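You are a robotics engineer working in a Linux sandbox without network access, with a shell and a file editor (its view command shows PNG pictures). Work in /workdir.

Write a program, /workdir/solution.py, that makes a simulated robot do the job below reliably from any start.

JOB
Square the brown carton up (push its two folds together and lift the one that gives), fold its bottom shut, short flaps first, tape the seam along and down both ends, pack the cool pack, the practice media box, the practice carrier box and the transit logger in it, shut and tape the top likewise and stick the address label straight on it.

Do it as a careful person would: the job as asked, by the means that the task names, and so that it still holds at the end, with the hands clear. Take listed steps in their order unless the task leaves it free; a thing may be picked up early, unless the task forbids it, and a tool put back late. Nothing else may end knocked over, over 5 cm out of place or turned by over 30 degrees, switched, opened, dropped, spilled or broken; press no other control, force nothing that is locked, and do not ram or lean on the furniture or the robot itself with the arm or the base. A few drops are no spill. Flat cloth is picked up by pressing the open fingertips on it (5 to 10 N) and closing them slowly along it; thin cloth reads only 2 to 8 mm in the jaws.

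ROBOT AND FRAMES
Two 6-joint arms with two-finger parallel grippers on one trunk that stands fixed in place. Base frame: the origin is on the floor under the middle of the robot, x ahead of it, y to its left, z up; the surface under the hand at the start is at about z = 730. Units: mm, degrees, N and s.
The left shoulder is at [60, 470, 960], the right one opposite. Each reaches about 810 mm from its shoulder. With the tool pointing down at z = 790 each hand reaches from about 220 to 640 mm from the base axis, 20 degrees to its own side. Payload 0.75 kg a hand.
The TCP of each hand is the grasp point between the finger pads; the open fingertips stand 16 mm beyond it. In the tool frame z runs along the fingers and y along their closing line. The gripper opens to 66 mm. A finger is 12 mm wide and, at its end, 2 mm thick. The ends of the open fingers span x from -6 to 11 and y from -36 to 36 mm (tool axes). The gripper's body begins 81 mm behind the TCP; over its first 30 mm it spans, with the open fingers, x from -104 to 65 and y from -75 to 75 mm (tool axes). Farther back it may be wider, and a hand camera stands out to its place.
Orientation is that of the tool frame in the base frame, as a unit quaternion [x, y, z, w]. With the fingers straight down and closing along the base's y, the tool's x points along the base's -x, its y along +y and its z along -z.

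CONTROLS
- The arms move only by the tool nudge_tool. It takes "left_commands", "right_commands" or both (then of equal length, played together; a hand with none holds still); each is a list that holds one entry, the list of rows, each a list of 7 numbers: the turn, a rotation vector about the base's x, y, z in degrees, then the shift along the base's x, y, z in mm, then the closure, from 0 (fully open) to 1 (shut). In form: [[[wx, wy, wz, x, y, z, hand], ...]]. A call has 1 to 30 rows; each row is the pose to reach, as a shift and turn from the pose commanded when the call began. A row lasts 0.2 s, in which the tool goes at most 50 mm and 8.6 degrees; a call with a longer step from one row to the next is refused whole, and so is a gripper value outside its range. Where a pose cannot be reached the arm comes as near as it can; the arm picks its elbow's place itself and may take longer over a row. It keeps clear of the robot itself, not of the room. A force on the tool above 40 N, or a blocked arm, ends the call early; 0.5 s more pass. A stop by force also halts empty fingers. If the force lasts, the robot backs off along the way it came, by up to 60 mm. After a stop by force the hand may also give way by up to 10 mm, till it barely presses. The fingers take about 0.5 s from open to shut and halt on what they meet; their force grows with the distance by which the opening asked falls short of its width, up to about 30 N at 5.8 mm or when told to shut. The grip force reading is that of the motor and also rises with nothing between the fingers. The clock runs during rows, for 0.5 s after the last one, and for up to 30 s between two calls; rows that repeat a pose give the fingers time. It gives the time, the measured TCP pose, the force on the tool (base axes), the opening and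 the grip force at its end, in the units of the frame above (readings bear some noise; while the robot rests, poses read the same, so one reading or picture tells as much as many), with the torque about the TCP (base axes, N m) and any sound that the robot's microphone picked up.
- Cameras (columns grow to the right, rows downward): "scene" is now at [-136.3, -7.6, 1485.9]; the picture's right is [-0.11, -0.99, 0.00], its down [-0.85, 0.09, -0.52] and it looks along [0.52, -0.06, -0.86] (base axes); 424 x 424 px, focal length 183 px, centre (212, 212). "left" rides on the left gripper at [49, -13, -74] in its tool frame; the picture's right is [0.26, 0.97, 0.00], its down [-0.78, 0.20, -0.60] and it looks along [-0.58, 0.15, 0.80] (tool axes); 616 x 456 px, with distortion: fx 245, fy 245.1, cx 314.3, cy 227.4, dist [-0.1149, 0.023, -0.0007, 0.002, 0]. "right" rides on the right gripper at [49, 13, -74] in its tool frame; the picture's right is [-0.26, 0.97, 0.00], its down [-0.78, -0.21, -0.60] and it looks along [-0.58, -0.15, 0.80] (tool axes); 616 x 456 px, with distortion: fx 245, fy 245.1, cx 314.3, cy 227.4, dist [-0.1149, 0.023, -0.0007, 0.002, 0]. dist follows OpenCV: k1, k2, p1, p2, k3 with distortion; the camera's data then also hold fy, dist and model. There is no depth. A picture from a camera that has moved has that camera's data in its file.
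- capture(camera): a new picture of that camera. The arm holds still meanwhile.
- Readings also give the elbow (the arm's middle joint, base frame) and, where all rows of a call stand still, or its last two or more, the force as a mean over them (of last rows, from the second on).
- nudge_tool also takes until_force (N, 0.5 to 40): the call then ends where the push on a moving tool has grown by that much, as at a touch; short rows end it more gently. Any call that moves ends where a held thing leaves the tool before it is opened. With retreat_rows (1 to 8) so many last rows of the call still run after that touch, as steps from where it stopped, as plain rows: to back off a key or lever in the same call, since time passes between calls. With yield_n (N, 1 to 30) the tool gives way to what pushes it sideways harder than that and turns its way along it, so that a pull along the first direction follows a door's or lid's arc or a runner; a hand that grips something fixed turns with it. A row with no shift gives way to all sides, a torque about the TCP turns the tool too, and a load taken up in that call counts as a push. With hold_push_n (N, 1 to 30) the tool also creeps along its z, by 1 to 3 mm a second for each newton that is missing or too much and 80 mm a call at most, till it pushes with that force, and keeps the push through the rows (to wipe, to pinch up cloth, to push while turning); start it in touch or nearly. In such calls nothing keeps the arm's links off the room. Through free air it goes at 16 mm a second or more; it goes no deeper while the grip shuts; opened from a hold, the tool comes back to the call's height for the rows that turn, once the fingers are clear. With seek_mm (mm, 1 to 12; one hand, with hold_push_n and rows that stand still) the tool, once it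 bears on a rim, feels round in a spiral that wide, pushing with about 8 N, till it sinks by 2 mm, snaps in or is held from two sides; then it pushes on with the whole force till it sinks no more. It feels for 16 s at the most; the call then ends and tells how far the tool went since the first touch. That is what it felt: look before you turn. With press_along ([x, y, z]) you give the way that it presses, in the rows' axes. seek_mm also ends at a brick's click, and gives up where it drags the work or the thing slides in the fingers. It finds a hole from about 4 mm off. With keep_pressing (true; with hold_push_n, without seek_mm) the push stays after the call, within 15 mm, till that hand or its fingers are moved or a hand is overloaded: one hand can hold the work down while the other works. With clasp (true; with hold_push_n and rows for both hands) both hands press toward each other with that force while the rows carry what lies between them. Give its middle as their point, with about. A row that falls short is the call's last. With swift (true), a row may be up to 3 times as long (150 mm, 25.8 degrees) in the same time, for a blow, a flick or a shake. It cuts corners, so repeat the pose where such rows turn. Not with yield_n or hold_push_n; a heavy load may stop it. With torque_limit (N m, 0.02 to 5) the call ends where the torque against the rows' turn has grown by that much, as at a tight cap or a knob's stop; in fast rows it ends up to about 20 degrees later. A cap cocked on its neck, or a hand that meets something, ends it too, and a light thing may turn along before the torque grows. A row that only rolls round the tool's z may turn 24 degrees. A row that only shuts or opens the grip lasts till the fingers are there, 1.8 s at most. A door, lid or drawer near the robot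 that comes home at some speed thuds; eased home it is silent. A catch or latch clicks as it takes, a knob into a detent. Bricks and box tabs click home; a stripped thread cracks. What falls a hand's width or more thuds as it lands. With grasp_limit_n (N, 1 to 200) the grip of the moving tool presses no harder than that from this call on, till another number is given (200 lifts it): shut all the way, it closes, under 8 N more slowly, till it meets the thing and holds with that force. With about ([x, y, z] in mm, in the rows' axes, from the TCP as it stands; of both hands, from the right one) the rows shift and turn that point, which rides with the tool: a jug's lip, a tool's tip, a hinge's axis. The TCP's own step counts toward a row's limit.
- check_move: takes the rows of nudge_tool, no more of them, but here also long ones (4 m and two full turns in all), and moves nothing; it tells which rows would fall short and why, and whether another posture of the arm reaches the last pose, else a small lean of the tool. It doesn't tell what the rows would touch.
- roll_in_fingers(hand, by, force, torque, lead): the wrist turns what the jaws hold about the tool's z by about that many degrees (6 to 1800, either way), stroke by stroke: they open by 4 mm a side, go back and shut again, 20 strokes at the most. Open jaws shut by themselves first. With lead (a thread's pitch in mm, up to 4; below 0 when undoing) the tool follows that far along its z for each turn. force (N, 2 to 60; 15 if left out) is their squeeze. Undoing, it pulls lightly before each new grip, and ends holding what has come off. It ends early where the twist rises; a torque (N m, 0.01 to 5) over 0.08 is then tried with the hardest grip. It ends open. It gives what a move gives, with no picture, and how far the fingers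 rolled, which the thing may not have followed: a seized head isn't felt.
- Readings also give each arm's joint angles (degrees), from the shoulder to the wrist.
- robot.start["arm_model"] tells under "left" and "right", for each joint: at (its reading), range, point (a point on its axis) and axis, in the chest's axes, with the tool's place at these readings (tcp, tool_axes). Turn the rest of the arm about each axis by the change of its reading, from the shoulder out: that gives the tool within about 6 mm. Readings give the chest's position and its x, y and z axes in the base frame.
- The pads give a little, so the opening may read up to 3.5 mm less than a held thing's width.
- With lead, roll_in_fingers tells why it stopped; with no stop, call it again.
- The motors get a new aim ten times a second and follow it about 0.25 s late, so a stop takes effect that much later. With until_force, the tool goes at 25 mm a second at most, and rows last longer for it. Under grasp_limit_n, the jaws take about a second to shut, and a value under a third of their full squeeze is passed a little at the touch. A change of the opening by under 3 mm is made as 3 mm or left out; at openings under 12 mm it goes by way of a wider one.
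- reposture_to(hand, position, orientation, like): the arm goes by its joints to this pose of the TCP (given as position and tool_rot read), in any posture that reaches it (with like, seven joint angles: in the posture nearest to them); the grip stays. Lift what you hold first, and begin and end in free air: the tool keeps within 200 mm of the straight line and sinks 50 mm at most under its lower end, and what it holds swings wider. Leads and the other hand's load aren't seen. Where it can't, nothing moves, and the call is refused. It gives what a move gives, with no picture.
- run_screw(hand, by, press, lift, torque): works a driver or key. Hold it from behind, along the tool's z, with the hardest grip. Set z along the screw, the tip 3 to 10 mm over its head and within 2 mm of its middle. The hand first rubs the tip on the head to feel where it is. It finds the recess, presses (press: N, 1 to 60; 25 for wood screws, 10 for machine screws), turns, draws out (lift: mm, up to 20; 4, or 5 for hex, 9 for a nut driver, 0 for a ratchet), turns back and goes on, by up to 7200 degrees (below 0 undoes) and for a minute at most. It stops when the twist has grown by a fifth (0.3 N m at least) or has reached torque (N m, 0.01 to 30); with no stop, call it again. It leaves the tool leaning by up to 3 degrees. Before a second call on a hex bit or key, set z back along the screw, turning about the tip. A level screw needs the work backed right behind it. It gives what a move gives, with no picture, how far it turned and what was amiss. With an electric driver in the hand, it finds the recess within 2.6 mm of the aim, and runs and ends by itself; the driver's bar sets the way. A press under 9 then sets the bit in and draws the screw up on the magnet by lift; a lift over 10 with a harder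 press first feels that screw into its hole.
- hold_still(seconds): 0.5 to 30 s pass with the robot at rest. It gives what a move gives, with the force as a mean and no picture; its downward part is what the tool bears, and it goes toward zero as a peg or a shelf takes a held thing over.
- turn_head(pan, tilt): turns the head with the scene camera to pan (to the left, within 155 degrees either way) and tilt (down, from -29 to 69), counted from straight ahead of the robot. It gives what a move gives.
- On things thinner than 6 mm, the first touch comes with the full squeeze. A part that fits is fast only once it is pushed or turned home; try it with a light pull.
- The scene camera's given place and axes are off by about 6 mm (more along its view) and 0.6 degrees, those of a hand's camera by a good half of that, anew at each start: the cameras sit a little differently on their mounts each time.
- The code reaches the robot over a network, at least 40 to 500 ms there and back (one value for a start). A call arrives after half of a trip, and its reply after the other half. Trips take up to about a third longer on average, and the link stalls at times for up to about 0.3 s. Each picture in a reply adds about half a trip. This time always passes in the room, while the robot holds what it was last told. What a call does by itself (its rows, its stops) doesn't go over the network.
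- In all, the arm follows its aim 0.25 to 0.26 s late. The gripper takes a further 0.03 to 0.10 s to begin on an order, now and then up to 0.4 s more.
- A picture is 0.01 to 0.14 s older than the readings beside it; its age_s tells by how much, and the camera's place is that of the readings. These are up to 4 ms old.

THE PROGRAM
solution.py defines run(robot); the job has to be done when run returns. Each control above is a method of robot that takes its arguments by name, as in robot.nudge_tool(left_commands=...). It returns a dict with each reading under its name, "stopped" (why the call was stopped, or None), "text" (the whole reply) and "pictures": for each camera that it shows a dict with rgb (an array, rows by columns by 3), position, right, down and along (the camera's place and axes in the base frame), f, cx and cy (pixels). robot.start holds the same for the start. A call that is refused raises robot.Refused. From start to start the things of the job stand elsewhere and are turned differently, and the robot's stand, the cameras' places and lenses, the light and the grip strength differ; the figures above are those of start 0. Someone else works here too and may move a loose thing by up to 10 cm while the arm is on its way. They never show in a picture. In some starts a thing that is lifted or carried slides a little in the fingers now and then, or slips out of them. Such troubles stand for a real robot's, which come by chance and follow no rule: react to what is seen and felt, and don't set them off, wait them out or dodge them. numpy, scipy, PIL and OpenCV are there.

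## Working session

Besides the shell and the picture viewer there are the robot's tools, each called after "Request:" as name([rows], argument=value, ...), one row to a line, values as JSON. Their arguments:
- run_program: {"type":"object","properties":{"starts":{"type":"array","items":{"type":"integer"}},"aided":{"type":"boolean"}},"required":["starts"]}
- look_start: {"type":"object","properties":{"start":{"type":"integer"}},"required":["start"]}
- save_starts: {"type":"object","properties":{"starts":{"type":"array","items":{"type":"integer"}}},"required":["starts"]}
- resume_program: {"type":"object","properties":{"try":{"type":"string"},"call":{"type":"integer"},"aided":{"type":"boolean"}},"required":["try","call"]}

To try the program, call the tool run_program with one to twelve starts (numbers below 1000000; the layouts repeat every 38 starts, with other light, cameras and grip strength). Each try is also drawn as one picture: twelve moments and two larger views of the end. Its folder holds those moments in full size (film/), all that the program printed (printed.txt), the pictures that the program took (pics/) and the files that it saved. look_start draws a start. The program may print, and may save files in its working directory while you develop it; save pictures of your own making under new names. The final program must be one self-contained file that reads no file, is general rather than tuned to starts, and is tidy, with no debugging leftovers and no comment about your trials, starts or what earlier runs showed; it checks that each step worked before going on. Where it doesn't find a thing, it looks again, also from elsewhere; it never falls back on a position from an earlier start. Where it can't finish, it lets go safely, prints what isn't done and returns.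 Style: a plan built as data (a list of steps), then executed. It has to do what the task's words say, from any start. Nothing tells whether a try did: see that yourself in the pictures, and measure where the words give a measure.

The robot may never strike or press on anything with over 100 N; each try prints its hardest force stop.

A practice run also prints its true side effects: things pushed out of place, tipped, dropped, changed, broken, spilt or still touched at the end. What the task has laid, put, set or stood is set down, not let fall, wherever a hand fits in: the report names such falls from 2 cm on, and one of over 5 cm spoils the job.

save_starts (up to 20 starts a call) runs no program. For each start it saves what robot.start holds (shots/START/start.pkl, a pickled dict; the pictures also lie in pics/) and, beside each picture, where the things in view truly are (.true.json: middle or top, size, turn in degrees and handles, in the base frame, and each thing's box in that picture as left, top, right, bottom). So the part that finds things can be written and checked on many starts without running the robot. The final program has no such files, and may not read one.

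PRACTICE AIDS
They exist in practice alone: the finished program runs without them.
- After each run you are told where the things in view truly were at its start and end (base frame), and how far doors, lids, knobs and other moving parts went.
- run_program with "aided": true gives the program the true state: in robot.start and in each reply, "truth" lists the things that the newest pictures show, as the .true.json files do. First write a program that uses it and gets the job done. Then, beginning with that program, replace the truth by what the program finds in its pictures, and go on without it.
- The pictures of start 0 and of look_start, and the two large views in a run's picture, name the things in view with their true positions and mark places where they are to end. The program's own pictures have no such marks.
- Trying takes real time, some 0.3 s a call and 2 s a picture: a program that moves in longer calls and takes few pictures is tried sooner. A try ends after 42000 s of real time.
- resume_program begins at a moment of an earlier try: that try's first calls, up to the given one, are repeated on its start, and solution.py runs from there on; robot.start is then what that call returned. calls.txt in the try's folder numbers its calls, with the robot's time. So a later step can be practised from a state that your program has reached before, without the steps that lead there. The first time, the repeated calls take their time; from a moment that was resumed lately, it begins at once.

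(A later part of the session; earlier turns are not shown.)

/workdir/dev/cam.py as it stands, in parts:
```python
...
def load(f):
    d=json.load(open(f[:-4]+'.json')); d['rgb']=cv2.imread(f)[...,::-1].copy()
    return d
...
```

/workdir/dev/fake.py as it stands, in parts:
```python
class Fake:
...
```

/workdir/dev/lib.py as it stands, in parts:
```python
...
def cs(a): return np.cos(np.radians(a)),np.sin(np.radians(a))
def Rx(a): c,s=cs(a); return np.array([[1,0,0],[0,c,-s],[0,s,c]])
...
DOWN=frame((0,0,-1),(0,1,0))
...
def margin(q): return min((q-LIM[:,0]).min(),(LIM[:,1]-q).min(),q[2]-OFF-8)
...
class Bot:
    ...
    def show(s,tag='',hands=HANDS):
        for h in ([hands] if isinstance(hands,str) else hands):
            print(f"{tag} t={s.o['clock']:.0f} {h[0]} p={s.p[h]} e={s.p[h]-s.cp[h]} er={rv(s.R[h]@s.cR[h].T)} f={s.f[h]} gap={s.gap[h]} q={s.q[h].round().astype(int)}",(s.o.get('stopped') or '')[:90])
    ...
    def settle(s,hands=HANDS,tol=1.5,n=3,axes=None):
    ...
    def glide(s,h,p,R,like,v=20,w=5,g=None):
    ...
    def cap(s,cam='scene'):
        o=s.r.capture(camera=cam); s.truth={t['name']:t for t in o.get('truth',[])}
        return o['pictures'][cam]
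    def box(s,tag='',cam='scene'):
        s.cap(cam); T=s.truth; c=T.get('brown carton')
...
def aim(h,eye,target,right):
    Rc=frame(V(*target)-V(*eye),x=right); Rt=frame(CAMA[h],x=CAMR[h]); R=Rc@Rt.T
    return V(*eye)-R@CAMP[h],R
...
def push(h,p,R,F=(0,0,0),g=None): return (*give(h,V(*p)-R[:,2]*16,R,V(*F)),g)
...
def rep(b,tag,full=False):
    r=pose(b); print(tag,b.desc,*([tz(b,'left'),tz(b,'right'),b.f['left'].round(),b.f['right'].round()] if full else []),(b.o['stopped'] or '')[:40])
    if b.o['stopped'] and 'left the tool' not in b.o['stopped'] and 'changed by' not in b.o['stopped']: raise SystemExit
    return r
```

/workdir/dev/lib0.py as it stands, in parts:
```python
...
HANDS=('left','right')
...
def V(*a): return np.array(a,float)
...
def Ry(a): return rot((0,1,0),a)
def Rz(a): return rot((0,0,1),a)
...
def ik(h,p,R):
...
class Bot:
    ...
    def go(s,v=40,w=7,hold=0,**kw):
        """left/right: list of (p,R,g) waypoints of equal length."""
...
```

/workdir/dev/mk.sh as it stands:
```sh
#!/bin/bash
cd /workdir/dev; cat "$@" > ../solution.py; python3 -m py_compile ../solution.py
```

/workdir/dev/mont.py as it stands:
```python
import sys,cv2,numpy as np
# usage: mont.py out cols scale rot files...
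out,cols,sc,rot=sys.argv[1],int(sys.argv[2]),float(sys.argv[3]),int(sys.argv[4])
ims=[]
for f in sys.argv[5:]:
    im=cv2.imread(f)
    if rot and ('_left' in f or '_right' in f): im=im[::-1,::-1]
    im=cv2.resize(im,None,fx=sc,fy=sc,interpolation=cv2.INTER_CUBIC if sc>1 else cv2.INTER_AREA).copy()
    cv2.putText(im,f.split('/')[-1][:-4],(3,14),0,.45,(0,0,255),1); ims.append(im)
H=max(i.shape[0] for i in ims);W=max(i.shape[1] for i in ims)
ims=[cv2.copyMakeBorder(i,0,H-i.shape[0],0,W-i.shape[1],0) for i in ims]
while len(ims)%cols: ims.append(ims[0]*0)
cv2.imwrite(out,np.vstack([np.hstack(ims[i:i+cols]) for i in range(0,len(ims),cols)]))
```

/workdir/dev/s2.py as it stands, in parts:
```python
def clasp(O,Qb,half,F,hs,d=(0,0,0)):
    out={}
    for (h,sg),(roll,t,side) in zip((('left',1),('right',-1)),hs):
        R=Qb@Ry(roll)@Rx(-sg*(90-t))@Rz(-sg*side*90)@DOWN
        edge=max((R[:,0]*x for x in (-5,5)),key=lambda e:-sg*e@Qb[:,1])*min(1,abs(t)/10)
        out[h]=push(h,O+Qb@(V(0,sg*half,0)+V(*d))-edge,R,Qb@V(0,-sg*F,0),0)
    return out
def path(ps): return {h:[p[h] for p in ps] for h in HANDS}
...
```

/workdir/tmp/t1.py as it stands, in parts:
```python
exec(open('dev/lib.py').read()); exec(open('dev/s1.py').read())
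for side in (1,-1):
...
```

View /workdir/tmp/m.png

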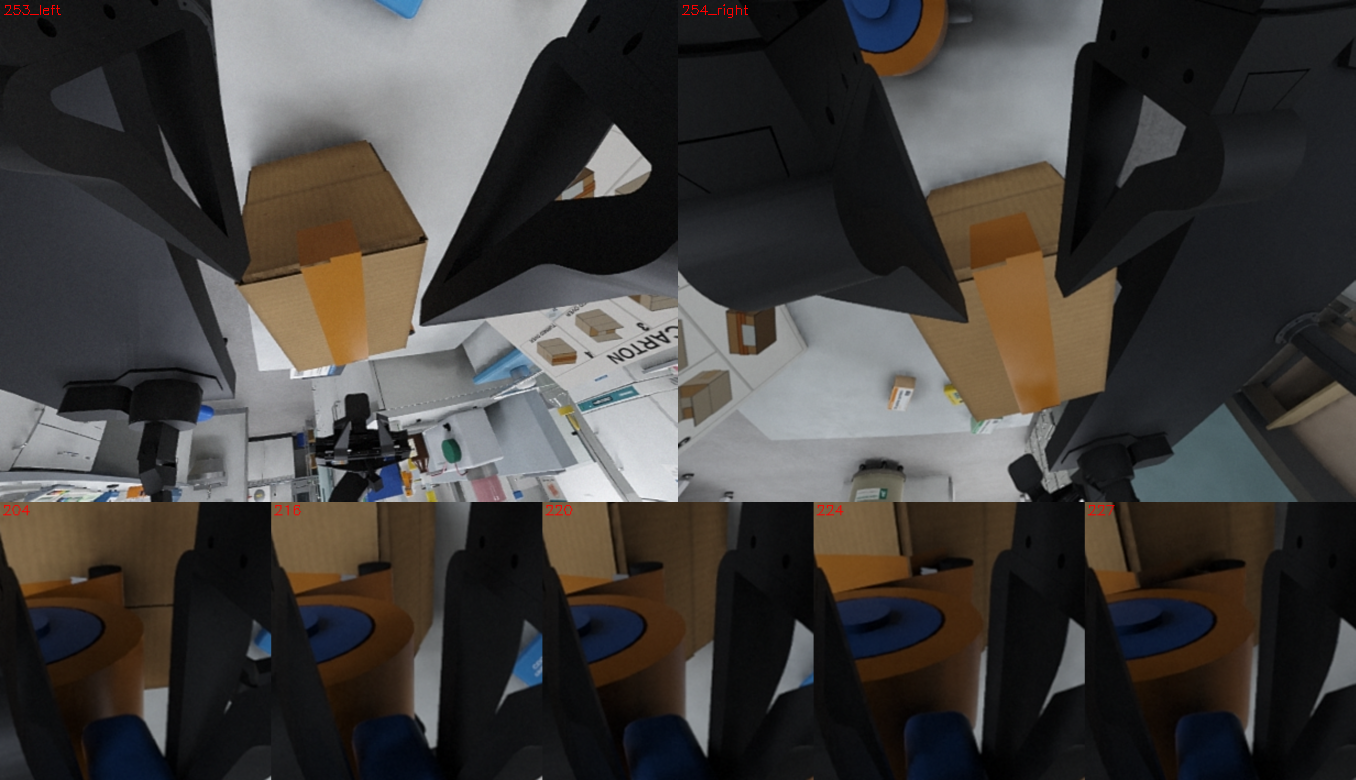

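```bash
cd /workdir && cat >> dev/s2.py <<'E'
def flip(b,to=(375,-40),yaw=3,sgn=-1,dz=3):
    O,Q,th=rep(b,'flip'); F=8
    c=lambda O,Q,k=0,half=113.5,F=F:clasp(O,Q@Ry(sgn*180*k),half,F,((0,20*cs(180*k)[0],1),)*2,(0,0,dz))
    T=V(*to,782.5); Q1=Rz(yaw); A=V(*to,895)
    a=c(O+Z*120,Q,0,190,0)
    for h in HANDS: b.glide(h,*a[h][:2],LIKE[h],v=30,w=7,g=0)
    b.go(**c(O,Q,0,140,0),v=25); b.settle()
    b.go(**c(O,Q),v=6); rep(b,'clasp',1)
    b.go(**path([c(O+Z*40,Q),c(A,Q1)]),v=10,w=2); rep(b,'up',1)
    for k0 in (0,1/3,2/3):
        b.go(**path([c(A,Q1,k0+k/12) for k in (1,2,3,4)]),w=5); rep(b,'turn',1)
    b.go(**c(T+Z*15,Q1,1),v=10); rep(b,'low',1)
    b.go(**c(T-Z*2,Q1,1),v=4); rep(b,'down',1)
    b.go(**path([c(T+Z*4,Q1,1,145,0),c(T+Z*160,Q1,1,190,0)]),v=15); return rep(b,'free',1)
LIKE=dict(left=V(30,0,130,0,0,0),right=V(10,0,130,0,0,0))
E
cat > tmp/f.py <<'E'
for f in ('lib','s2'): exec(open(f'dev/{f}.py').read())
for sgn in (-1,1):
  for h in HANDS:
    for br in (1,-1):
      out=[];q=None
      for O,Q,k in [(V(358,-103,856),Rz(15),0)]+[(V(375,-40,895),Rz(3),k) for k in np.linspace(0,1,13)]+[(V(375,-40,782),Rz(3),1)]:
        p,R,g=clasp(O,Q@Ry(sgn*180*k),113.5,8,((0,20*cs(180*k)[0],1),)*2,(0,0,3))[h]
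        if q is None:
            q=ik(h,p,R); 
            if br<0: q=ik(h,p,R,V(*q[:3],q[3]-180*np.sign(q[3]),-q[4],q[5]-180*np.sign(q[5])))
        else: q=ik(h,p,R,q)
        out.append(q)
      out=np.array(out); print(sgn,h,br,out[0].round(),out[7].round(),out[-1].round(),'step',abs(np.diff(out,axis=0)).max().round(),'m',round(min(map(margin,out))))
E
python3 tmp/f.py; tail -4 runs/077_start3/calls.txt | cut -c1-100
```

```text
-1 left 1 [  52.   29.  121.  147.   45. -164.] [ 33.  36. 120. 122.  77. 110.] [ 35.  45. 115. 118.  60.  18.] step 338.0 m 2
-1 left -1 [ 52.  29. 121. -33. -45.  16.] [ 33.  36. 120. -58. -77. -70.] [  35.   45.  115.  -62.  -60. -162.] step 39.0 m 13
-1 right 1 [  11.   34.  112.   74.   77. -145.] [ 19.  36. 120. 103.  84. 113.] [ 21.  44. 116.  98.  66.  20.] step 339.0 m -3
-1 right -1 [  11.   34.  112. -106.  -77.   35.] [ 19.  36. 120. -77. -84. -67.] [  21.   44.  116.  -82.  -66. -160.] step 21.0 m 15
1 left 1 [  52.   29.  121.  147.   45. -164.] [ 33.  36. 119. 122.  76. -69.] [ 35.  45. 115. 118.  60.  18.] step 39.0 m 11
1 left -1 [ 52.  29. 121. -33. -45.  16.] [ 33.  36. 119. -58. -76. 111.] [  35.   45.  115.  -62.  -60. -162.] step 338.0 m 2
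1 right 1 [  11.   34.  112.   74.   77. -145.] [ 19.  36. 119. 103.  84. -66.] [ 21.  44. 116.  98.  66.  20.] step 21.0 m 26
1 right -1 [  11.   34.  112. -106.  -77.   35.] [ 19.  36. 119. -77. -84. 114.] [  21.   44.  116.  -82.  -66. -160.] step 339.0 m -2
211 377.0 s nudge_tool
212 377.2 s capture
213 377.6 s capture
214 377.9 s capture
```

```bash
cd /workdir && sed -i 's/sgn=-1,dz=3/sgn=1,dz=3/; s/A=V(\*to,895)/A=V(*to,910)/; s/^LIKE=.*/LIKE=dict(left=V(52,29,121,147,45,-164),right=V(11,34,112,74,77,-145))/' dev/s2.py && cat > dev/r.py <<'E'
def run(robot):
    b=Bot(robot); flip(b)
E
sh dev/mk.sh lib.py s1.py s2.py s3.py r.py
```

```text
(no output)
```

Request:
resume_program(try="077_start3", call=211, aided=true)

```text
start 3: the program ran to its end; ended at 415 s after 19 calls; force stops 1, the hardest at 40 N; side effects: course carton left is still touched; course carton left bottom is still touched; picture: runs/078_start3/film.png
truly, at the start (base frame, mm): brown carton middle [420.0, -15.0, 732.0], turned -90.0 degrees; cool pack middle [367.0, 174.0, 742.0], turned 162.0 degrees; brown carton inside top [375.0, -15.0, 808.0], turned -90.0 degrees; practice media box middle [363.0, 392.0, 749.0], turned -106.0 degrees; practice carrier box middle [549.0, 256.0, 743.0], turned -108.0 degrees; transit logger middle [432.0, 276.0, 739.0], turned 107.0 degrees; address label middle [375.0, -535.0, 806.0], turned -90.0 degrees; brown carton back bottom flap middle [331.0, -165.0, 741.0], turned to 0.0 degrees (shut 90.0, open 0.0); brown carton back wall middle [420.0, -165.0, 741.0], turned to 178.0 degrees (shut 90.0, open 0.0); brown carton front bottom flap middle [331.0, -15.0, 732.0], turned to 0.0 degrees (shut 90.0, open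 0.0); brown carton left bottom flap middle [335.0, 20.0, 738.0], turned to 0.0 degrees (shut 90.0, open 0.0); brown carton left wall middle [420.0, 20.0, 738.0], turned to 2.0 degrees (shut 90.0, open 0.0); brown carton back top flap middle [509.0, -165.0, 741.0], turned to 0.0 degrees (shut 90.0, open 0.0); brown carton front top flap middle [509.0, -15.0, 732.0], turned to 0.0 degrees (shut 90.0, open 0.0); brown carton left top flap middle [505.0, 20.0, 738.0], turned to 0.0 degrees (shut 90.0, open 0.0); blue tape gun middle [444.0, -391.0, 759.0], turned 10.0 degrees
truly, at the end (base frame, mm): brown carton middle [221.0, -44.0, 852.0], turned -90.0 degrees; cool pack middle [367.0, 191.0, 742.0], turned 166.0 degrees; brown carton inside top [296.0, -44.0, 899.0], turned -90.0 degrees; practice media box middle [363.0, 392.0, 749.0], turned -106.0 degrees; practice carrier box middle [549.0, 256.0, 743.0], turned -108.0 degrees; transit logger middle [432.0, 276.0, 739.0], turned 107.0 degrees; address label middle [375.0, -535.0, 806.0], turned -90.0 degrees; brown carton right wall middle [298.0, -153.0, 854.0], turned to 91.9 degrees (shut 90.0, open 0.0); brown carton right bottom flap middle [295.0, -115.0, 901.0], turned to 89.9 degrees (shut 90.0, open 0.0); brown carton left wall middle [297.0, 71.0, 854.0], turned to 91.9 degrees (shut 90.0, open 0.0); brown carton left bottom flap middle [297.0, 33.0, 901.0], turned to 89.9 degrees (shut 90.0, open 0.0); brown carton right top flap middle [301.0, -153.0, 770.0], turned to 0.4 degrees (shut 90.0, open 0.0); brown carton back wall middle [374.0, -38.0, 856.0], turned to 88.1 degrees (shut 90.0, open 0.0); brown carton back bottom flap middle [335.0, -38.0, 906.0], turned to 90.2 degrees (shut 90.0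, open 0.0); brown carton back top flap middle [377.0, -38.0, 768.0], turned to -0.7 degrees (shut 90.0, open 0.0); brown carton left top flap middle [299.0, 71.0, 770.0], turned to -0.1 degrees (shut 90.0, open 0.0)
truly, parts that move: brown carton back bottom flap turns from 90 (shut) to 0 (open) degrees: 0 at the start, 0 to 90.3 on the way, 90.2 at the end; brown carton back wall turns from 90 (shut) to 0 (open) degrees: 178 at the start, 88 to 178 on the way, 88.1 at the end; brown carton front bottom flap turns from 90 (shut) to 0 (open) degrees: 0 at the start, 0 to 90.3 on the way, 90.2 at the end; brown carton left bottom flap turns from 90 (shut) to 0 (open) degrees: 0 at the start, 0 to 90 on the way, 89.9 at the end; brown carton left wall turns from 90 (shut) to 0 (open) degrees: 2 at the start, 2 to 92 on the way, 91.9 at the end; brown carton back top flap turns from 90 (shut) to 0 (open) degrees: 0 at the start, -0.7 to 0 on the way, -0.7 at the end; brown carton front top flap turns from 90 (shut) to 0 (open) degrees: 0 at the start, -0.8 to 2.9 on the way, 2.2 at the end; brown carton left top flap turns from 90 (shut) to 0 (open) degrees: 0 at the start, -0.1 to 0 on the way, -0.1 at the end
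flip O=[ 358.3 -103.5  856.3] yaw=15.9 u=[  0.    0.  -57.3] roll=-0 th=91.9 bb=90 fb=90 lb=90 rb=90 
clasp O=[359.2 -99.6 857.2] yaw=14.9 u=[ -0.3   0.4 -57.3] roll=0 th=91.9 bb=90 fb=90 lb=90 rb=90 [329.3   6.6 859.3] [ 388.4 -212.9  851.6] [-6. 13.  2.] [ 3. -8. -0.] 
up O=[337.2 -41.4 857.7] yaw=1.5 u=[ -0.   -0.7 -57.3] roll=-1 th=91.9 bb=90 fb=90 lb=90 rb=90 [368.6  68.9 905. ] [ 381.2 -154.9  901.1] [-1.  5. -2.] [ 6. -4. -4.] 
turn O=[331.  -41.  856.3] yaw=1.6 u=[ -0.1  -0.  -57.3] roll=-0 th=91.9 bb=90 fb=90 lb=90 rb=90 ft=2 [378.2  71.7 920.4] [ 385.5 -154.2  913.8] [2. 5. 6.] [ 2. -6.  7.] 
turn O=[307.1 -41.8 856.3] yaw=1.2 u=[  0.   -0.  -57.3] roll=-0 th=91.9 bb=90 fb=90 lb=89 rb=89 [383.2  73.8 903.8] [ 389.  -153.7  898.3] [ 5.  6. -5.] [ 6. -7. -5.] 
turn O=[297.4 -40.5 854.3] yaw=0.4 u=[  1.5   0.  -57.3] roll=-0 th=91.9 bb=90 fb=90 lb=89 rb=89 [365.9  68.7 903.1] [ 375.  -151.6  900.7] [-4.  8.  0.] [-3. -5.  2.] 
STOP stopped in row 7 (left hand): the force on the tool passed its limit at 40 N (the readings
low O=[297.5 -41.  854.3] yaw=0.4 u=[  1.6   0.  -57.3] roll=-0 th=91.9 bb=90 fb=90 lb=89 rb=89 [392.6  72.1 901.4] [ 374.4 -155.7  847.4] [4. 0. 1.] [-0.  1. -5.] stopped in row 7 (left hand): the force
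```

```bash
cd /workdir && sed -i 's/((0,20\*cs(180\*k)\[0\],1),)/((0,(9+5*k)*cs(180*k)[0],1),)/; s/v=10,w=2); rep(b,.up.,1)/v=10,w=2)\n    if rep(b,"up",1)[0][2]<880: raise SystemExit/' dev/s2.py && sed -i 's/c=lambda O,Q,k=0,half=113.5,F=F:clasp(O,Q@Ry/c=lambda O,Q,k=0,half=113.5,F=F:clasp(O,Q@Rz(th-90)@Ry/' dev/s2.py && sh dev/mk.sh lib.py s1.py s2.py s3.py r.py
```

```text
(no output)
```

Request:
resume_program(try="077_start3", call=211, aided=true)

```text
start 3: the program ran to its end; ended at 414 s after 17 calls; force stops 1, the hardest at 49 N; side effects: course carton right is still touched; course carton left is still touched; course cool is still touched; picture: runs/079_start3/film.png
truly, at the start (base frame, mm): brown carton middle [420.0, -15.0, 732.0], turned -90.0 degrees; cool pack middle [367.0, 174.0, 742.0], turned 162.0 degrees; brown carton inside top [375.0, -15.0, 808.0], turned -90.0 degrees; practice media box middle [363.0, 392.0, 749.0], turned -106.0 degrees; practice carrier box middle [549.0, 256.0, 743.0], turned -108.0 degrees; transit logger middle [432.0, 276.0, 739.0], turned 107.0 degrees; address label middle [375.0, -535.0, 806.0], turned -90.0 degrees; brown carton back bottom flap middle [331.0, -165.0, 741.0], turned to 0.0 degrees (shut 90.0, open 0.0); brown carton back wall middle [420.0, -165.0, 741.0], turned to 178.0 degrees (shut 90.0, open 0.0); brown carton front bottom flap middle [331.0, -15.0, 732.0], turned to 0.0 degrees (shut 90.0, open 0.0); brown carton left bottom flap middle [335.0, 20.0, 738.0], turned to 0.0 degrees (shut 90.0, open 0.0); brown carton left wall middle [420.0, 20.0, 738.0], turned to 2.0 degrees (shut 90.0, open 0.0); brown carton back top flap middle [509.0, -165.0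, 741.0], turned to 0.0 degrees (shut 90.0, open 0.0); brown carton front top flap middle [509.0, -15.0, 732.0], turned to 0.0 degrees (shut 90.0, open 0.0); brown carton left top flap middle [505.0, 20.0, 738.0], turned to 0.0 degrees (shut 90.0, open 0.0); blue tape gun middle [444.0, -391.0, 759.0], turned 10.0 degrees
truly, at the end (base frame, mm): brown carton middle [452.0, -34.0, 820.0], turned -83.0 degrees; cool pack middle [371.0, 184.0, 744.0], turned 167.0 degrees; practice media box middle [363.0, 392.0, 749.0], turned -106.0 degrees; practice carrier box middle [549.0, 256.0, 743.0], turned -108.0 degrees; address label middle [375.0, -535.0, 806.0], turned -90.0 degrees; brown carton left wall middle [363.0, 70.0, 837.0], turned to 91.9 degrees (shut 90.0, open 0.0); brown carton right wall middle [388.0, -150.0, 804.0], turned to 91.9 degrees (shut 90.0, open 0.0); brown carton left bottom flap middle [365.0, 39.0, 785.0], turned to 89.9 degrees (shut 90.0, open 0.0); brown carton right top flap middle [390.0, -162.0, 888.0], turned to 0.0 degrees (shut 90.0, open 0.0); brown carton left top flap middle [364.0, 58.0, 921.0], turned to -0.0 degrees (shut 90.0, open 0.0); brown carton back bottom flap middle [336.0, -34.0, 771.0], turned to 90.2 degrees (shut 90.0, open 0.0); brown carton front bottom flap middle [413.0, -31.0, 770.0], turned to 90.2 degrees (shut 90.0, open 0.0); brown carton back wall middle [299.0, -46.0, 821.0], turned to 88.1 degrees (shut 90.0, open 0.0); brown carton front top flap middle [454.0, -47.0, 907.0], turned to 0.2 degrees (shut 90.0, open 0.0); brown carton back top flap middle [301.0, -59.0, 909.0], turned to 0.9 degrees (shut 90.0, open 0.0); blue tape gun middle [456.0, -380.0, 759.0], turned 9.0 degrees
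truly, parts that move: brown carton back bottom flap turns from 90 (shut) to 0 (open) degrees: 0 at the start, 0 to 90.3 on the way, 90.2 at the end; brown carton back wall turns from 90 (shut) to 0 (open) degrees: 178 at the start, 88.1 to 178 on the way, 88.1 at the end; brown carton front bottom flap turns from 90 (shut) to 0 (open) degrees: 0 at the start, 0 to 90.2 on the way, 90.2 at the end; brown carton left bottom flap turns from 90 (shut) to 0 (open) degrees: 0 at the start, 0 to 90 on the way, 89.9 at the end; brown carton left wall turns from 90 (shut) to 0 (open) degrees: 2 at the start, 2 to 91.9 on the way, 91.9 at the end; brown carton back top flap turns from 90 (shut) to 0 (open) degrees: 0 at the start, 0 to 1 on the way, 0.9 at the end; brown carton front top flap turns from 90 (shut) to 0 (open) degrees: 0 at the start, 0 to 0.2 on the way, 0.2 at the end; brown carton left top flap turns from 90 (shut) to 0 (open) degrees: 0 at the start, 0 to 0 on the way, -0 at the end
flip O=[ 358.3 -103.5  856.3] yaw=15.8 u=[  0.1  -0.  -57.3] roll=-0 th=91.9 bb=90 fb=90 lb=90 
clasp O=[ 360.  -100.   856.3] yaw=16.5 u=[ -0.   -0.  -57.3] roll=-0 th=91.9 bb=90 fb=90 lb=90 [323.3   3.5 860.5] [ 393.9 -211.8  851.7] [-7. 14.  6.] [ 6. -8. -1.] 
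up O=[375.6 -38.4 897.8] yaw=4.1 u=[ -0.9  -2.7 -57.2] roll=-3 th=91.9 bb=90 fb=90 lb=90 [363.3  71.  897.4] [ 385.8 -154.2  898.5] [-2.  7. -6.] [ 6. -7. -6.] 
turn O=[373.9 -36.9 907. ] yaw=5.6 u=[-49.1  -5.8 -28.9] roll=-2 th=91.9 bb=90 fb=90 lb=90 [367.8  72.5 911. ] [ 383.5 -152.6  907.9] [-3. 10.  2.] [ -5. -10.   2.] 
turn O=[378.3 -37.9 898.1] yaw=9.0 u=[-48.9  -7.9  28.9] roll=0 th=91.9 bb=90 fb=90 lb=89 rb=89 [373.1  72.1 899.6] [ 394.4 -155.1  898.7] [ 4.  6. -8.] [ 7. -6. -6.] 
turn O=[368.8 -37.5 895.1] yaw=7.5 u=[ 0.7 -3.5 57.2] roll=4 th=91.9 bb=90 fb=90 lb=89 [363.6  73.9 892.7] [ 384.7 -155.7  892.1] [-2.  8. -3.] [-1. -9. -4.] 
STOP stopped in row 12 (left hand): the force on the tool passed its limit at 49 N (the reading
low O=[375.4 -40.  820.4] yaw=6.6 u=[ 1.2 -8.4 56.7] roll=9 th=91.9 bb=90 fb=90 lb=89 [372.6  71.  829.1] [ 389.8 -158.7  807.5] [3. 0. 2.] [3. 1. 2.] stopped in row 12 (left hand): the force
```

```bash
cd /workdir && python3 - <<'E'
s=open('dev/s2.py').read()
s=s.replace("to=(375,-40),yaw=3,sgn=1,dz=3","to=(365,-55),yaw=3,sgn=-1,dz=-22").replace("((0,(9+5*k)*cs(180*k)[0],1),)","((0,14*cs(180*k)[0],-1),)").replace("147,45,-164","147,45,16").replace("74,77,-145","74,77,35")
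open('dev/s2.py','w').write(s)
s=open('dev/lib.py').read()
s=s.replace("        return o['pictures'][cam]\n","        pickle.dump((cam,o['pictures'][cam],s.truth,s.q),open('log.pkl','ab')); return o['pictures'][cam]\n")
open('dev/lib.py','w').write(s)
E
cat > dev/s4.py <<'E'
def splay(b,H=829.5,top=52):
    O,Q,th=rep(b,'splay'); O=V(*O[:2],H+3.75)
    def at(a,back=0,up=0,F=0):
        c,s=cs(a); r=55; n=back+4
        return {h:push(h,O+Q@V(sx*(75+r*s-n*c),0,r*c+n*s+up),Q@Ry(-sx*(12-a*.1))@Rx(-sg*40)@Rz(sg*90)@DOWN,Q@V(sx*c,0,-s)*F,1) for h,sg,sx in (('left',1,-1),('right',-1,1))}
    a=at(0,25,70)
    for h in HANDS: b.glide(h,a[h][0]+Y*(100 if h=='left' else -100),a[h][1],None,v=30,w=7,g=1)
    b.go(**path([a,at(0,25)]),v=25); b.settle(); rep(b,'in',1)
    b.go(**path([at(x,F=4) for x in (0,top/3,top*2/3,top)]),v=8); rep(b,'out',1)
    b.go(**path([at(10,20),at(0,25,70)]),v=15); b.go(**{h:(b.cp[h]+V(0,sg*180,30),None,0) for h,sg in (('left',1),('right',-1))}); rep(b,'rest',1)
def pack(b,name,ty,cy,lean,floor):
    O,Q,th=rep(b,name); t=b.truth.get(name)
    if not t: b.cap('left'); t=b.truth[name]
    L,W,Hh=t['size']; c=V(*t['centre']); zt=max(Hh,21)
    def grip(c,Q): return V(*c[:2],0)+Q@V(0,ty-cy,0),Q@Rx(-lean)@Rz(-90)@DOWN
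    p,R=max((grip(c,Rz(t['yaw']+s)) for s in (90,-90)),key=lambda a:min(margin(ik('left',a[0]+Z*830,a[1])),175-abs(ik('left',a[0]+Z*830,a[1])[5]+30))); p[2]=730+zt; g=max(0,1-(W+14)/66)
    b.go(left=[(V(*p[:2],980),R,g),(p+Z*45,R,g)]); b.settle('left'); b.cap('left')
    b.go(left=(p,R,g),v=12); b.settle('left',n=1); b.go(left=(p,R,1),hold=4,grasp_limit_n=10); b.show('grip','left')
    P,R2=grip(O+Q@V(0,cy,0),Q); P[2]=floor+zt+5
    b.go(left=[(V(*p[:2],965),R),(V(*P[:2],965),R2),(V(*P[:2],850),R2)],v=25); b.settle('left'); b.cap('left'); t=b.truth.get(name); print(t and (Q.T@(V(*t['centre'])-O),t['yaw'],t['tilt']))
    b.go(left=(P+Z*12,R2),v=12); b.settle('left',n=1); b.go(left=(P,R2),v=4); b.show('low','left'); b.go(left=(P,R2,g),hold=1); b.go(left=[(V(*P[:2],965),R2),(V(350,250,1020),R2)],v=30); rep(b,'  ');  t=b.truth.get(name); print(t and (Q.T@(V(*t['centre'])-O),t['yaw'],t['tilt']))
def packall(b):
    for a in (('cool pack',36,50,0,737),('practice media box',-36,-55,20,737),('practice carrier box',36,50,0,761),('transit logger',-36,-50,20,775)): pack(b,*a)
E
cat > dev/r.py <<'E'
def run(robot):
    b=Bot(robot); flip(b); splay(b); packall(b); b.go(left=aim('left',(365,0,1100),(365,-55,760),(-1,0,0))); b.cap('left')
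E
cat > tmp/f.py <<'E'
import json
for f in ('lib','s1','s2','s3','s4','fake'): exec(open(f'dev/{f}.py').read())
T={t['name']:t for t in json.load(open('shots/3/pics/000_scene.true.json'))['things']}
st=[V(358,-103,856),Rz(15),90]
def rep(b,tag,full=False):
    b.truth=T
    return (V(358,-103,900),)+tuple(st[1:]) if tag=='up' else tuple(st)
Bot.cap=lambda s,c=0:0
Bot.show=lambda *a:0
b=Bot(Fake()); flip(b); st[:]=V(365,-55,782),Rz(3),90; splay(b); packall(b)
E
python3 tmp/f.py
```

```text
LIMIT left -8.0 [ 58.2  54.   43.3  -0.   82.7 -28.8]
  WARN pack:20 left margin -8 step 20 q5 50 [ 58  59  11  -2 112 -28] -> [ 58  54  43  -2  85 -28]
(array([ 14. , 228.6, -40. ]), 162.0, 0)
LIMIT left -8.0 [ 37.2   1.3  96.1  -0.   82.6 -49.8]
  WARN pack:21 left margin -8 step 26 q5 77 [ 58  59  11  -2 112 -28] -> [ 37   1  96  -2  85 -49]
(array([ 14. , 228.6, -40. ]), 162.0, 0)
LIMIT left -8.0 [ 58.4  55.7  42.3  10.4  64.6 -31.7]
  WARN pack:20 left margin -8 step 25 q5 47 [ 58  60  11   8  93 -26] -> [ 58  57  23   8  85 -27]
(array([ 21.4, 446.5, -33. ]), -106.0, 0)
LIMIT left -8.0 [ 27.9  -5.7 106.6  18.3  69.5 -64.1]
  WARN pack:21 left margin -8 step 28 q5 61 [ 58  60  11   8  93 -26] -> [ 28  -6 107  17  72 -63]
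(array([ 21.4, 446.5, -33. ]), -106.0, 0)
LIMIT left -8.0 [ 58.2  54.   43.3  -0.   82.7 -28.8]
  WARN pack:20 left margin -8 step 11 q5 85 [ 58  59  11  -2 112 -28] -> [ 58  54  43  -2  85 -28]
(array([200. , 300.9, -39. ]), -108.0, 0)
LIMIT left -8.0 [ 37.2   1.3  96.1  -0.   82.6 -49.8]
  WARN pack:21 left margin -8 step 26 q5 81 [ 58  59  11  -2 112 -28] -> [ 37   1  96  -2  85 -49]
(array([200. , 300.9, -39. ]), -108.0, 0)
LIMIT left -8.0 [ 58.4  55.7  42.3  10.4  64.6 -31.7]
  WARN pack:20 left margin -8 step 24 q5 32 [ 58  60  11   8  93 -26] -> [ 58  56  42   9  67 -31]
(array([ 84.2, 327. , -43. ]), 107.0, 0)
LIMIT left -8.0 [ 27.9  -5.7 106.6  18.3  69.5 -64.1]
  WARN pack:21 left margin -8 step 28 q5 64 [ 58  60  11   8  93 -26] -> [ 28  -6 107  17  72 -63]
(array([ 84.2, 327. , -43. ]), 107.0, 0)
```

```bash
cd /workdir && python3 - <<'E'
s=open('dev/s4.py').read()
s=s.replace("(V(*P[:2],965),R2),(V(*P[:2],850),R2)]","(V(*P[:2],965),Rx(-15)@R2),(V(*P[:2],900),Rx(-6)@R2),(V(*P[:2],850),R2)]").replace("[(V(*P[:2],965),R2),(V(350,250,1020),R2)]","[(V(*P[:2],860),R2),(V(*P[:2],955),Rx(-15)@R2),(V(350,250,1020),R2)]")
open('dev/s4.py','w').write(s)
E
python3 tmp/f.py | grep -v array; sh dev/mk.sh lib.py s1.py s2.py s3.py s4.py r.py
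```

```text
(no output)
```

Request:
resume_program(try="077_start3", call=211, aided=true)

```text
start 3: the program ran to its end; ended at 385 s after 6 calls; force stops 2, the hardest at 46 N; side effects: course gun is still touched; picture: runs/080_start3/film.png
truly, at the start (base frame, mm): brown carton middle [420.0, -15.0, 732.0], turned -90.0 degrees; cool pack middle [367.0, 174.0, 742.0], turned 162.0 degrees; brown carton inside top [375.0, -15.0, 808.0], turned -90.0 degrees; practice media box middle [363.0, 392.0, 749.0], turned -106.0 degrees; practice carrier box middle [549.0, 256.0, 743.0], turned -108.0 degrees; transit logger middle [432.0, 276.0, 739.0], turned 107.0 degrees; address label middle [375.0, -535.0, 806.0], turned -90.0 degrees; brown carton back bottom flap middle [331.0, -165.0, 741.0], turned to 0.0 degrees (shut 90.0, open 0.0); brown carton back wall middle [420.0, -165.0, 741.0], turned to 178.0 degrees (shut 90.0, open 0.0); brown carton front bottom flap middle [331.0, -15.0, 732.0], turned to 0.0 degrees (shut 90.0, open 0.0); brown carton left bottom flap middle [335.0, 20.0, 738.0], turned to 0.0 degrees (shut 90.0, open 0.0); brown carton left wall middle [420.0, 20.0, 738.0], turned to 2.0 degrees (shut 90.0, open 0.0); brown carton back top flap middle [509.0, -165.0, 741.0], turned to 0.0 degrees (shut 90.0, open 0.0); brown carton front top flap middle [509.0, -15.0, 732.0], turned to 0.0 degrees (shut 90.0, open 0.0); brown carton left top flap middle [505.0, 20.0, 738.0], turned to 0.0 degrees (shut 90.0, open 0.0); blue tape gun middle [444.0, -391.0, 759.0], turned 10.0 degrees
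truly, at the end (base frame, mm): brown carton middle [285.0, -127.0, 856.0], turned -74.0 degrees; cool pack middle [367.0, 191.0, 742.0], turned 166.0 degrees; brown carton inside top [359.0, -106.0, 901.0], turned -74.0 degrees; practice media box middle [363.0, 392.0, 749.0], turned -106.0 degrees; practice carrier box middle [549.0, 256.0, 743.0], turned -108.0 degrees; transit logger middle [432.0, 276.0, 739.0], turned 107.0 degrees; address label middle [375.0, -535.0, 806.0], turned -90.0 degrees; brown carton left wall middle [328.0, 4.0, 856.0], turned to 91.9 degrees (shut 90.0, open 0.0); brown carton right wall middle [389.0, -211.0, 856.0], turned to 91.9 degrees (shut 90.0, open 0.0); brown carton left top flap middle [328.0, 4.0, 772.0], turned to -0.0 degrees (shut 90.0, open 0.0); brown carton left bottom flap middle [339.0, -32.0, 903.0], turned to 90.0 degrees (shut 90.0, open 0.0); brown carton right bottom flap middle [377.0, -175.0, 903.0], turned to 90.0 degrees (shut 90.0, open 0.0); brown carton right top flap middle [389.0, -211.0, 772.0], turned to 0.0 degrees (shut 90.0, open 0.0); brown carton back bottom flap middle [395.0, -91.0, 907.0], turned to 90.3 degrees (shut 90.0, open 0.0); brown carton front bottom flap middle [322.0, -117.0, 907.0], turned to 90.2 degrees (shut 90.0, open 0.0); brown carton back wall middle [431.0, -80.0, 856.0], turned to 88.1 degrees (shut 90.0, open 0.0)
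truly, parts that move: brown carton back bottom flap turns from 90 (shut) to 0 (open) degrees: 0 at the start, 0 to 90.3 on the way, 90.3 at the end; brown carton back wall turns from 90 (shut) to 0 (open) degrees: 178 at the start, 88.1 to 178 on the way, 88.1 at the end; brown carton front bottom flap turns from 90 (shut) to 0 (open) degrees: 0 at the start, 0 to 90.2 on the way, 90.2 at the end; brown carton left bottom flap turns from 90 (shut) to 0 (open) degrees: 0 at the start, 0 to 90 on the way, 90 at the end; brown carton left wall turns from 90 (shut) to 0 (open) degrees: 2 at the start, 2 to 91.9 on the way, 91.9 at the end; brown carton back top flap turns from 90 (shut) to 0 (open) degrees: 0 at the start, 0 to 0 on the way, 0 at the end; brown carton front top flap turns from 90 (shut) to 0 (open) degrees: 0 at the start, 0 to 0 on the way, 0 at the end; brown carton left top flap turns from 90 (shut) to 0 (open) degrees: 0 at the start, 0 to 0 on the way, -0 at the end
flip O=[ 358.3 -103.5  856.3] yaw=15.8 u=[  0.1  -0.  -57.3] roll=-0 th=91.9 bb=90 fb=90 lb=90 
STOP stopped in row 6 (right hand): the force on the tool passed its limit at 46 N (the reading
STOP stopped in row 10 (right hand): the force on the tool passed its limit at 46 N (the readin
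clasp O=[ 358.3 -103.5  856.3] yaw=15.8 u=[  0.1  -0.  -57.3] roll=-0 th=91.9 bb=90 fb=90 lb=90 [317.   12.2 843.3] [ 416.  -238.2  862.5] [ 1. -3. -3.] [-3.  1.  2.] stopped in row 10 (right hand): the forc
```

```bash
cd /workdir; head -12 runs/080_start3/printed.txt | cut -c1-200
```

```text
flip O=[ 358.3 -103.5  856.3] yaw=15.8 u=[  0.1  -0.  -57.3] roll=-0 th=91.9 bb=90 fb=90 lb=90 
STOP stopped in row 6 (right hand): the force on the tool passed its limit at 46 N (the reading
STOP stopped in row 10 (right hand): the force on the tool passed its limit at 46 N (the readin
clasp O=[ 358.3 -103.5  856.3] yaw=15.8 u=[  0.1  -0.  -57.3] roll=-0 th=91.9 bb=90 fb=90 lb=90 [317.   12.2 843.3] [ 416.  -238.2  862.5] [ 1. -3. -3.] [-3.  1.  2.] stopped in row 10 (right hand): t
```

```bash
cd /workdir && python3 - <<'E'
s=open('dev/s2.py').read()
a=s.index("    c=lambda O,Q,k=0,half=113.5,F=F:clasp(O,Q@Rz(th-90)@Ry"); e=s.index("\n",a)
s=s[:a]+'''    def c(O,Q,k=0,half=113.5,F=F):
        Qb=Q@Ry(sgn*180*k)@Rz(th-90); M=O+Qb@V(0,0,dz)
        return dict(left=clasp(M,Qb,half,F,((0,14*cs(180*k)[0],-1),)*2)['left'],right=clasp(M+(Q-Qb)@Y*half,Q,half,F,((0,14,1),)*2)['right'][:2]+(1,))'''+s[e:]
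s=s.replace("74,77,35","74,77,-145").replace("LIKE[h],v=30,w=7,g=0","LIKE[h],v=30,w=7,g=a[h][2]")
open('dev/s2.py','w').write(s)
E
python3 tmp/f.py | grep -v array; sh dev/mk.sh lib.py s1.py s2.py s3.py s4.py r.py
```

```text
(no output)
```

Request:
resume_program(try="077_start3", call=211, aided=true)

```text
start 3: the program ran to its end; ended at 570 s after 113 calls; force stops 1, the hardest at 51 N; side effects: course carriers was dropped, not set down; course logger was dropped, not set down; practice carrier box was let fall 10 cm into its place; transit logger was let fall 15 cm into its place; picture: runs/081_start3/film.png
truly, at the start (base frame, mm): brown carton middle [420.0, -15.0, 732.0], turned -90.0 degrees; cool pack middle [367.0, 174.0, 742.0], turned 162.0 degrees; brown carton inside top [375.0, -15.0, 808.0], turned -90.0 degrees; practice media box middle [363.0, 392.0, 749.0], turned -106.0 degrees; practice carrier box middle [549.0, 256.0, 743.0], turned -108.0 degrees; transit logger middle [432.0, 276.0, 739.0], turned 107.0 degrees; address label middle [375.0, -535.0, 806.0], turned -90.0 degrees; brown carton back bottom flap middle [331.0, -165.0, 741.0], turned to 0.0 degrees (shut 90.0, open 0.0); brown carton back wall middle [420.0, -165.0, 741.0], turned to 178.0 degrees (shut 90.0, open 0.0); brown carton front bottom flap middle [331.0, -15.0, 732.0], turned to 0.0 degrees (shut 90.0, open 0.0); brown carton left bottom flap middle [335.0, 20.0, 738.0], turned to 0.0 degrees (shut 90.0, open 0.0); brown carton left wall middle [420.0, 20.0, 738.0], turned to 2.0 degrees (shut 90.0, open 0.0); brown carton back top flap middle [509.0, -165.0, 741.0], turned to 0.0 degrees (shut 90.0, open 0.0); brown carton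 front top flap middle [509.0, -15.0, 732.0], turned to 0.0 degrees (shut 90.0, open 0.0); brown carton left top flap middle [505.0, 20.0, 738.0], turned to 0.0 degrees (shut 90.0, open 0.0); blue tape gun middle [444.0, -391.0, 759.0], turned 10.0 degrees
truly, at the end (base frame, mm): brown carton middle [417.0, -265.0, 782.0], turned -79.0 degrees; cool pack middle [330.0, -232.0, 749.0], turned 102.0 degrees; brown carton inside top [342.0, -280.0, 738.0], turned -79.0 degrees; practice media box middle [355.0, -103.0, 757.0], turned -80.0 degrees; practice carrier box middle [405.0, -3.0, 743.0], turned -179.0 degrees; transit logger middle [452.0, -109.0, 750.0], turned -166.0 degrees; address label middle [375.0, -535.0, 806.0], turned -90.0 degrees; brown carton left top flap middle [320.0, -169.0, 867.0], turned to 1.4 degrees (shut 90.0, open 0.0); brown carton left wall middle [320.0, -168.0, 782.0], turned to 91.9 degrees (shut 90.0, open 0.0); brown carton front top flap middle [433.0, -262.0, 868.0], turned to -24.2 degrees (shut 90.0, open 0.0); brown carton left bottom flap middle [326.0, -205.0, 736.0], turned to 89.8 degrees (shut 90.0, open 0.0); brown carton back top flap middle [259.0, -291.0, 871.0], turned to -10.5 degrees (shut 90.0, open 0.0); brown carton right top flap middle [364.0, -387.0, 867.0], turned to 0.1 degrees (shut 90.0, open 0.0); brown carton front bottom flap middle [380.0, -272.0, 732.0], turned to 90.1 degrees (shut 90.0, open 0.0); brown carton back wall middle [266.0, -290.0, 782.0], turned to 88.1 degrees (shut 90.0, open 0.0); brown carton back bottom flap middle [303.0, -282.0, 732.0], turned to 90.1 degrees (shut 90.0, open 0.0)
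truly, parts that move: brown carton back bottom flap turns from 90 (shut) to 0 (open) degrees: 0 at the start, 0 to 90.3 on the way, 90.1 at the end; brown carton back wall turns from 90 (shut) to 0 (open) degrees: 178 at the start, 88.1 to 178 on the way, 88.1 at the end; brown carton front bottom flap turns from 90 (shut) to 0 (open) degrees: 0 at the start, 0 to 90.2 on the way, 90.1 at the end; brown carton left bottom flap turns from 90 (shut) to 0 (open) degrees: 0 at the start, 0 to 90 on the way, 89.8 at the end; brown carton left wall turns from 90 (shut) to 0 (open) degrees: 2 at the start, 2 to 91.9 on the way, 91.9 at the end; brown carton back top flap turns from 90 (shut) to 0 (open) degrees: 0 at the start, -27.3 to 0.5 on the way, -10.5 at the end; brown carton front top flap turns from 90 (shut) to 0 (open) degrees: 0 at the start, -51.5 to 0.2 on the way, -24.2 at the end; brown carton left top flap turns from 90 (shut) to 0 (open) degrees: 0 at the start, -0.1 to 4.8 on the way, 1.4 at the end
0 ft=-24 
STOP stopped in row 8 (left hand): the force on the tool passed its limit at 51 N (the readings
grip t=550 l p=[428.1 289.9 751.6] e=[0.2 0.5 0.6] er=[-0.   0.1 -0.4] f=[ 3.  -1.3  0. ] gap=44.2 q=[ 18  30 117  37  29 -88] 
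LIMIT left -8.0 [ 69.   73.   11.2   3.4  76.1 -10. ]
TEXT ['left hand out of reach, approached as far as the arm can: row 27 (row 27: the arm is stretched; short by 25.0 mm and 1.0 degrees)']
TEXT ['left hand out of reach, approached as far as the arm can: row 1 (row 1: the arm is stretched; short by 22.0 mm and 0.0 degrees)']
LIMIT left -9.691977077232792 [74.7 79.7 11.2  0.1 77.6 -5.8]
TEXT ['left hand out of reach, approached as far as the arm can: row 1 (row 1: the arm is stretched; short by 31.0 mm and 1.0 degrees)']
LIMIT left -9.481797323371694 [74.6 79.5 11.2  0.4 77.6 -5.8]
TEXT ['left hand out of reach, approached as far as the arm can: row 1 (row 1: the arm is stretched; short by 38.0 mm and 2.0 degrees)']
LIMIT left -9.571444277443675 [74.6 79.6 11.2  0.4 77.9 -5.8]
TEXT ['left hand out of reach, approached as far as the arm can: row 1 (row 1: the arm is stretched; short by 38.0 mm and 2.0 degrees)']
(array([ 63. , 150.1, 166.8]), 118.0, 10)
LIMIT left -8.0 [ 69.   75.7  11.2   3.5  73.3 -10.1]
LIMIT left -10.738096330808972 [74.5 80.7 11.2  0.4 75.1 -6.6]
TEXT ['left hand out of reach, approached as far as the arm can: row 1 (row 1: the arm is stretched; short by 25.0 mm and 1.0 degrees)']
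LIMIT left -8.0 [ 69.   76.6  11.2   3.5  72.4 -10.2]
STOP stopped in row 3 (left hand): the held thing left the tool; the commanded pose is now the 
low t=566 l p=[ 373.9 -134.5  886.7] e=[0. 0. 0.] er=[0. 0. 0.] f=[ 2.2 -5.6  1.4] gap=13.0 q=[ 60  62  24   8  70 -17] stopped in row 3 (left hand): the held thing left the tool; the commanded pose is now the 
LIMIT left -8.0 [ 69.   76.6  11.2   3.5  72.4 -10.2]
TEXT ['left hand out of reach, approached as far as the arm can: row 1 (row 1: joint 2 at its end (1 is at the shoulder); short by 35.0 mm and 1.0 degrees)']
LIMIT left -8.0 [ 29.   -7.2 108.2  16.5  66.6 -54.7]
TEXT ['left hand out of reach, approached as far as the arm can: row 1 (row 1: the arm is stretched; short by 20.0 mm and 0.0 degrees)']
   O=[ 341.7 -277.5  782.2] yaw=11.3 u=[-0.   0.1 57.3] roll=-0 th=91.9 fb=90 rb=89 bt=-10 ft=-24 
(array([141.2, 143.6, -32.2]), -166.0, 90)
TEXT ['left hand out of reach, approached as far as the arm can: row 1 (row 1: the arm is stretched; short by 10.0 mm and 5.0 degrees)']
```

```bash
cd /workdir; head -14 runs/081_start3/printed.txt | cut -c1-220
```

```text
flip O=[ 358.3 -103.5  856.3] yaw=15.8 u=[  0.1  -0.  -57.3] roll=-0 th=91.9 bb=90 fb=90 lb=90 
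clasp O=[ 360.7 -102.1  856.3] yaw=16.4 u=[ -0.1  -0.1 -57.3] roll=-0 th=91.9 bb=90 fb=90 lb=90 [324.7   3.6 837.4] [ 391.5 -214.8  825.1] [-8. 15.  6.] [ 7. -9. -5.] 
up O=[365.7 -52.  900.1] yaw=4.0 u=[ -1.   -4.1 -57.1] roll=-4 th=91.9 bb=90 fb=90 lb=90 [354.   58.  873.7] [ 372.5 -170.2  877.1] [-1.  6. -6.] [ 6. -4. -6.] 
turn O=[367.6 -54.8 909.5] yaw=1.0 u=[ 45.1   0.4 -35.4] roll=-1 th=91.9 bb=90 fb=90 lb=90 rb=90 [375.   55.8 895. ] [ 391.  -171.6  889.2] [-5. 10.  3.] [ 1. -8. -6.] 
turn O=[358.6 -55.6 908.9] yaw=2.3 u=[53.6  2.2 20. ] roll=0 th=91.9 bb=90 fb=90 lb=89 [370.2  54.2 906.9] [ 390.4 -171.3  913.5] [-1.  6. -6.] [ 6. -5. -5.] 
turn O=[357.6 -53.6 904.6] yaw=2.3 u=[ 8.6 -2.7 56.6] roll=3 th=91.9 bb=90 fb=90 lb=89 [362.2  55.4 920.2] [ 368.2 -170.9  922.7] [ 6.  3. -5.] [ 7. -6. -5.] 
low O=[354.2 -52.8 799.5] yaw=2.3 u=[ 7.7 -3.5 56.7] roll=4 th=91.9 bb=90 fb=90 lb=89 [358.9  56.7 817. ] [ 364.3 -170.6  816.3] [-4.  9.  4.] [-2. -8.  4.] 
down O=[357.5 -52.1 785.7] yaw=2.3 u=[ 0.  -1.9 57.3] roll=2 th=91.9 bb=90 fb=90 lb=89 rb=89 [360.5  58.  801.1] [ 365.3 -169.4  803.1] [-5. 10.  5.] [-4. -8.  8.] 
free O=[355.7 -53.5 782.3] yaw=2.4 u=[-0.  -0.  57.3] roll=-0 th=91.9 lb=89 rb=89 [362.4 133.3 955.2] [ 367.  -246.3  954.3] [ 3. -1. -4.] [ 0.  0. -4.] 
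splay O=[355.7 -53.5 782.3] yaw=2.4 u=[-0.  -0.  57.3] roll=-0 th=91.9 lb=89 rb=89 
in O=[355.6 -53.5 782.3] yaw=2.4 u=[ 0.  -0.1 57.3] roll=0 th=91.9 bb=90 fb=90 lb=89 [309.1 -55.2 885.5] [402.7 -51.9 887.5] [ 2. -1.  0.] [2. 0. 3.] 
out O=[348.2 -46.8 782.3] yaw=8.7 u=[-0.   0.  57.3] roll=-0 th=91.9 bb=90 fb=90 lb=89 rb=89 bt=-27 ft=-51 [257.1 -54.5 869.4] [463.7 -44.4 865.2] [11. -6.  6.] [-9. -3.  7.] 
rest O=[344.7 -47.3 782.3] yaw=9.5 u=[ 0.1  0.  57.3] roll=-0 th=91.9 lb=89 rb=89 bt=-10 ft=-24 [309.  118.3 986.9] [ 402.6 -229.7  981.6] [ 6. -5. -0.] [ 6.  2. -1.] 
cool pack O=[344.7 -47.3 782.3] yaw=9.5 u=[ 0.1  0.  57.3] roll=-0 th=91.9 lb=89 rb=89 bt=-10 ft=-24 
```

```bash
cd /workdir; sed -n 15,27p runs/081_start3/printed.txt | cut -c1-200; python3 dev/mont.py tmp/m.png 3 0.7 1 $(ls runs/081_start3/pics/*left.png | head -6)
```

```text
grip t=456 l p=[377.8 187.  753.5] e=[-2.8 -0.6 -0.5] er=[ 0.1  0.4 -0.6] f=[ 1.4 -1.3  5.4] gap=53.8 q=[ 42  35 102  -1  46  28] 
(array([-2.4, 44.3, 53.7]), 100.0, 1)
low t=469 l p=[337.5  -8.7 764.3] e=[-1.3  3.1 -1.7] er=[0.5 0.5 0.1] f=[-4.5  9.2  1.3] gap=53.8 q=[ 60  55  58  -1  69 -20] 
   O=[344.6 -47.  782.2] yaw=9.5 u=[-0.1  0.1 57.3] roll=-0 th=91.9 fb=90 rb=89 bt=-10 ft=-24 
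(array([ -3.7,  48.6, -33.3]), 100.0, 0)
practice media box O=[344.6 -47.  782.2] yaw=9.5 u=[-0.1  0.1 57.3] roll=-0 th=91.9 fb=90 rb=89 bt=-10 ft=-24 
grip t=485 l p=[356.4 411.5 755.5] e=[-11.9   1.3 -12.5] er=[0.2 3.  0.3] f=[ 0.2 -0.9  3.5] gap=43.2 q=[  -1   25  126   28   43 -130] 
(array([  0.7, -58.9,  38.8]), -80.0, 90)
low t=500 l p=[352.6 -81.1 781.4] e=[2.1 1.4 1.4] er=[-0.3 -0.1  0.2] f=[ 0.6 -0.8  4. ] gap=37.2 q=[ 60  56  57   7  51 -24] 
   O=[ 341.7 -277.5  782.2] yaw=11.3 u=[-0.   0.1 57.3] roll=-0 th=91.9 fb=90 rb=89 bt=-10 ft=-24 
(array([  1.1, -56.9, -25.2]), -80.0, 90)
practice carrier box O=[ 341.7 -277.5  782.2] yaw=11.3 u=[-0.   0.1 57.3] roll=-0 th=91.9 fb=90 rb=89 bt=-10 ft=-24 
grip t=521 l p=[553.5 269.  756.3] e=[ 0.2 -0.3  0.3] er=[-0.1 -0.2 -0.5] f=[-5.3  2.1  1.8] gap=39.4 q=[22 51 68 -2 63 95] 
```

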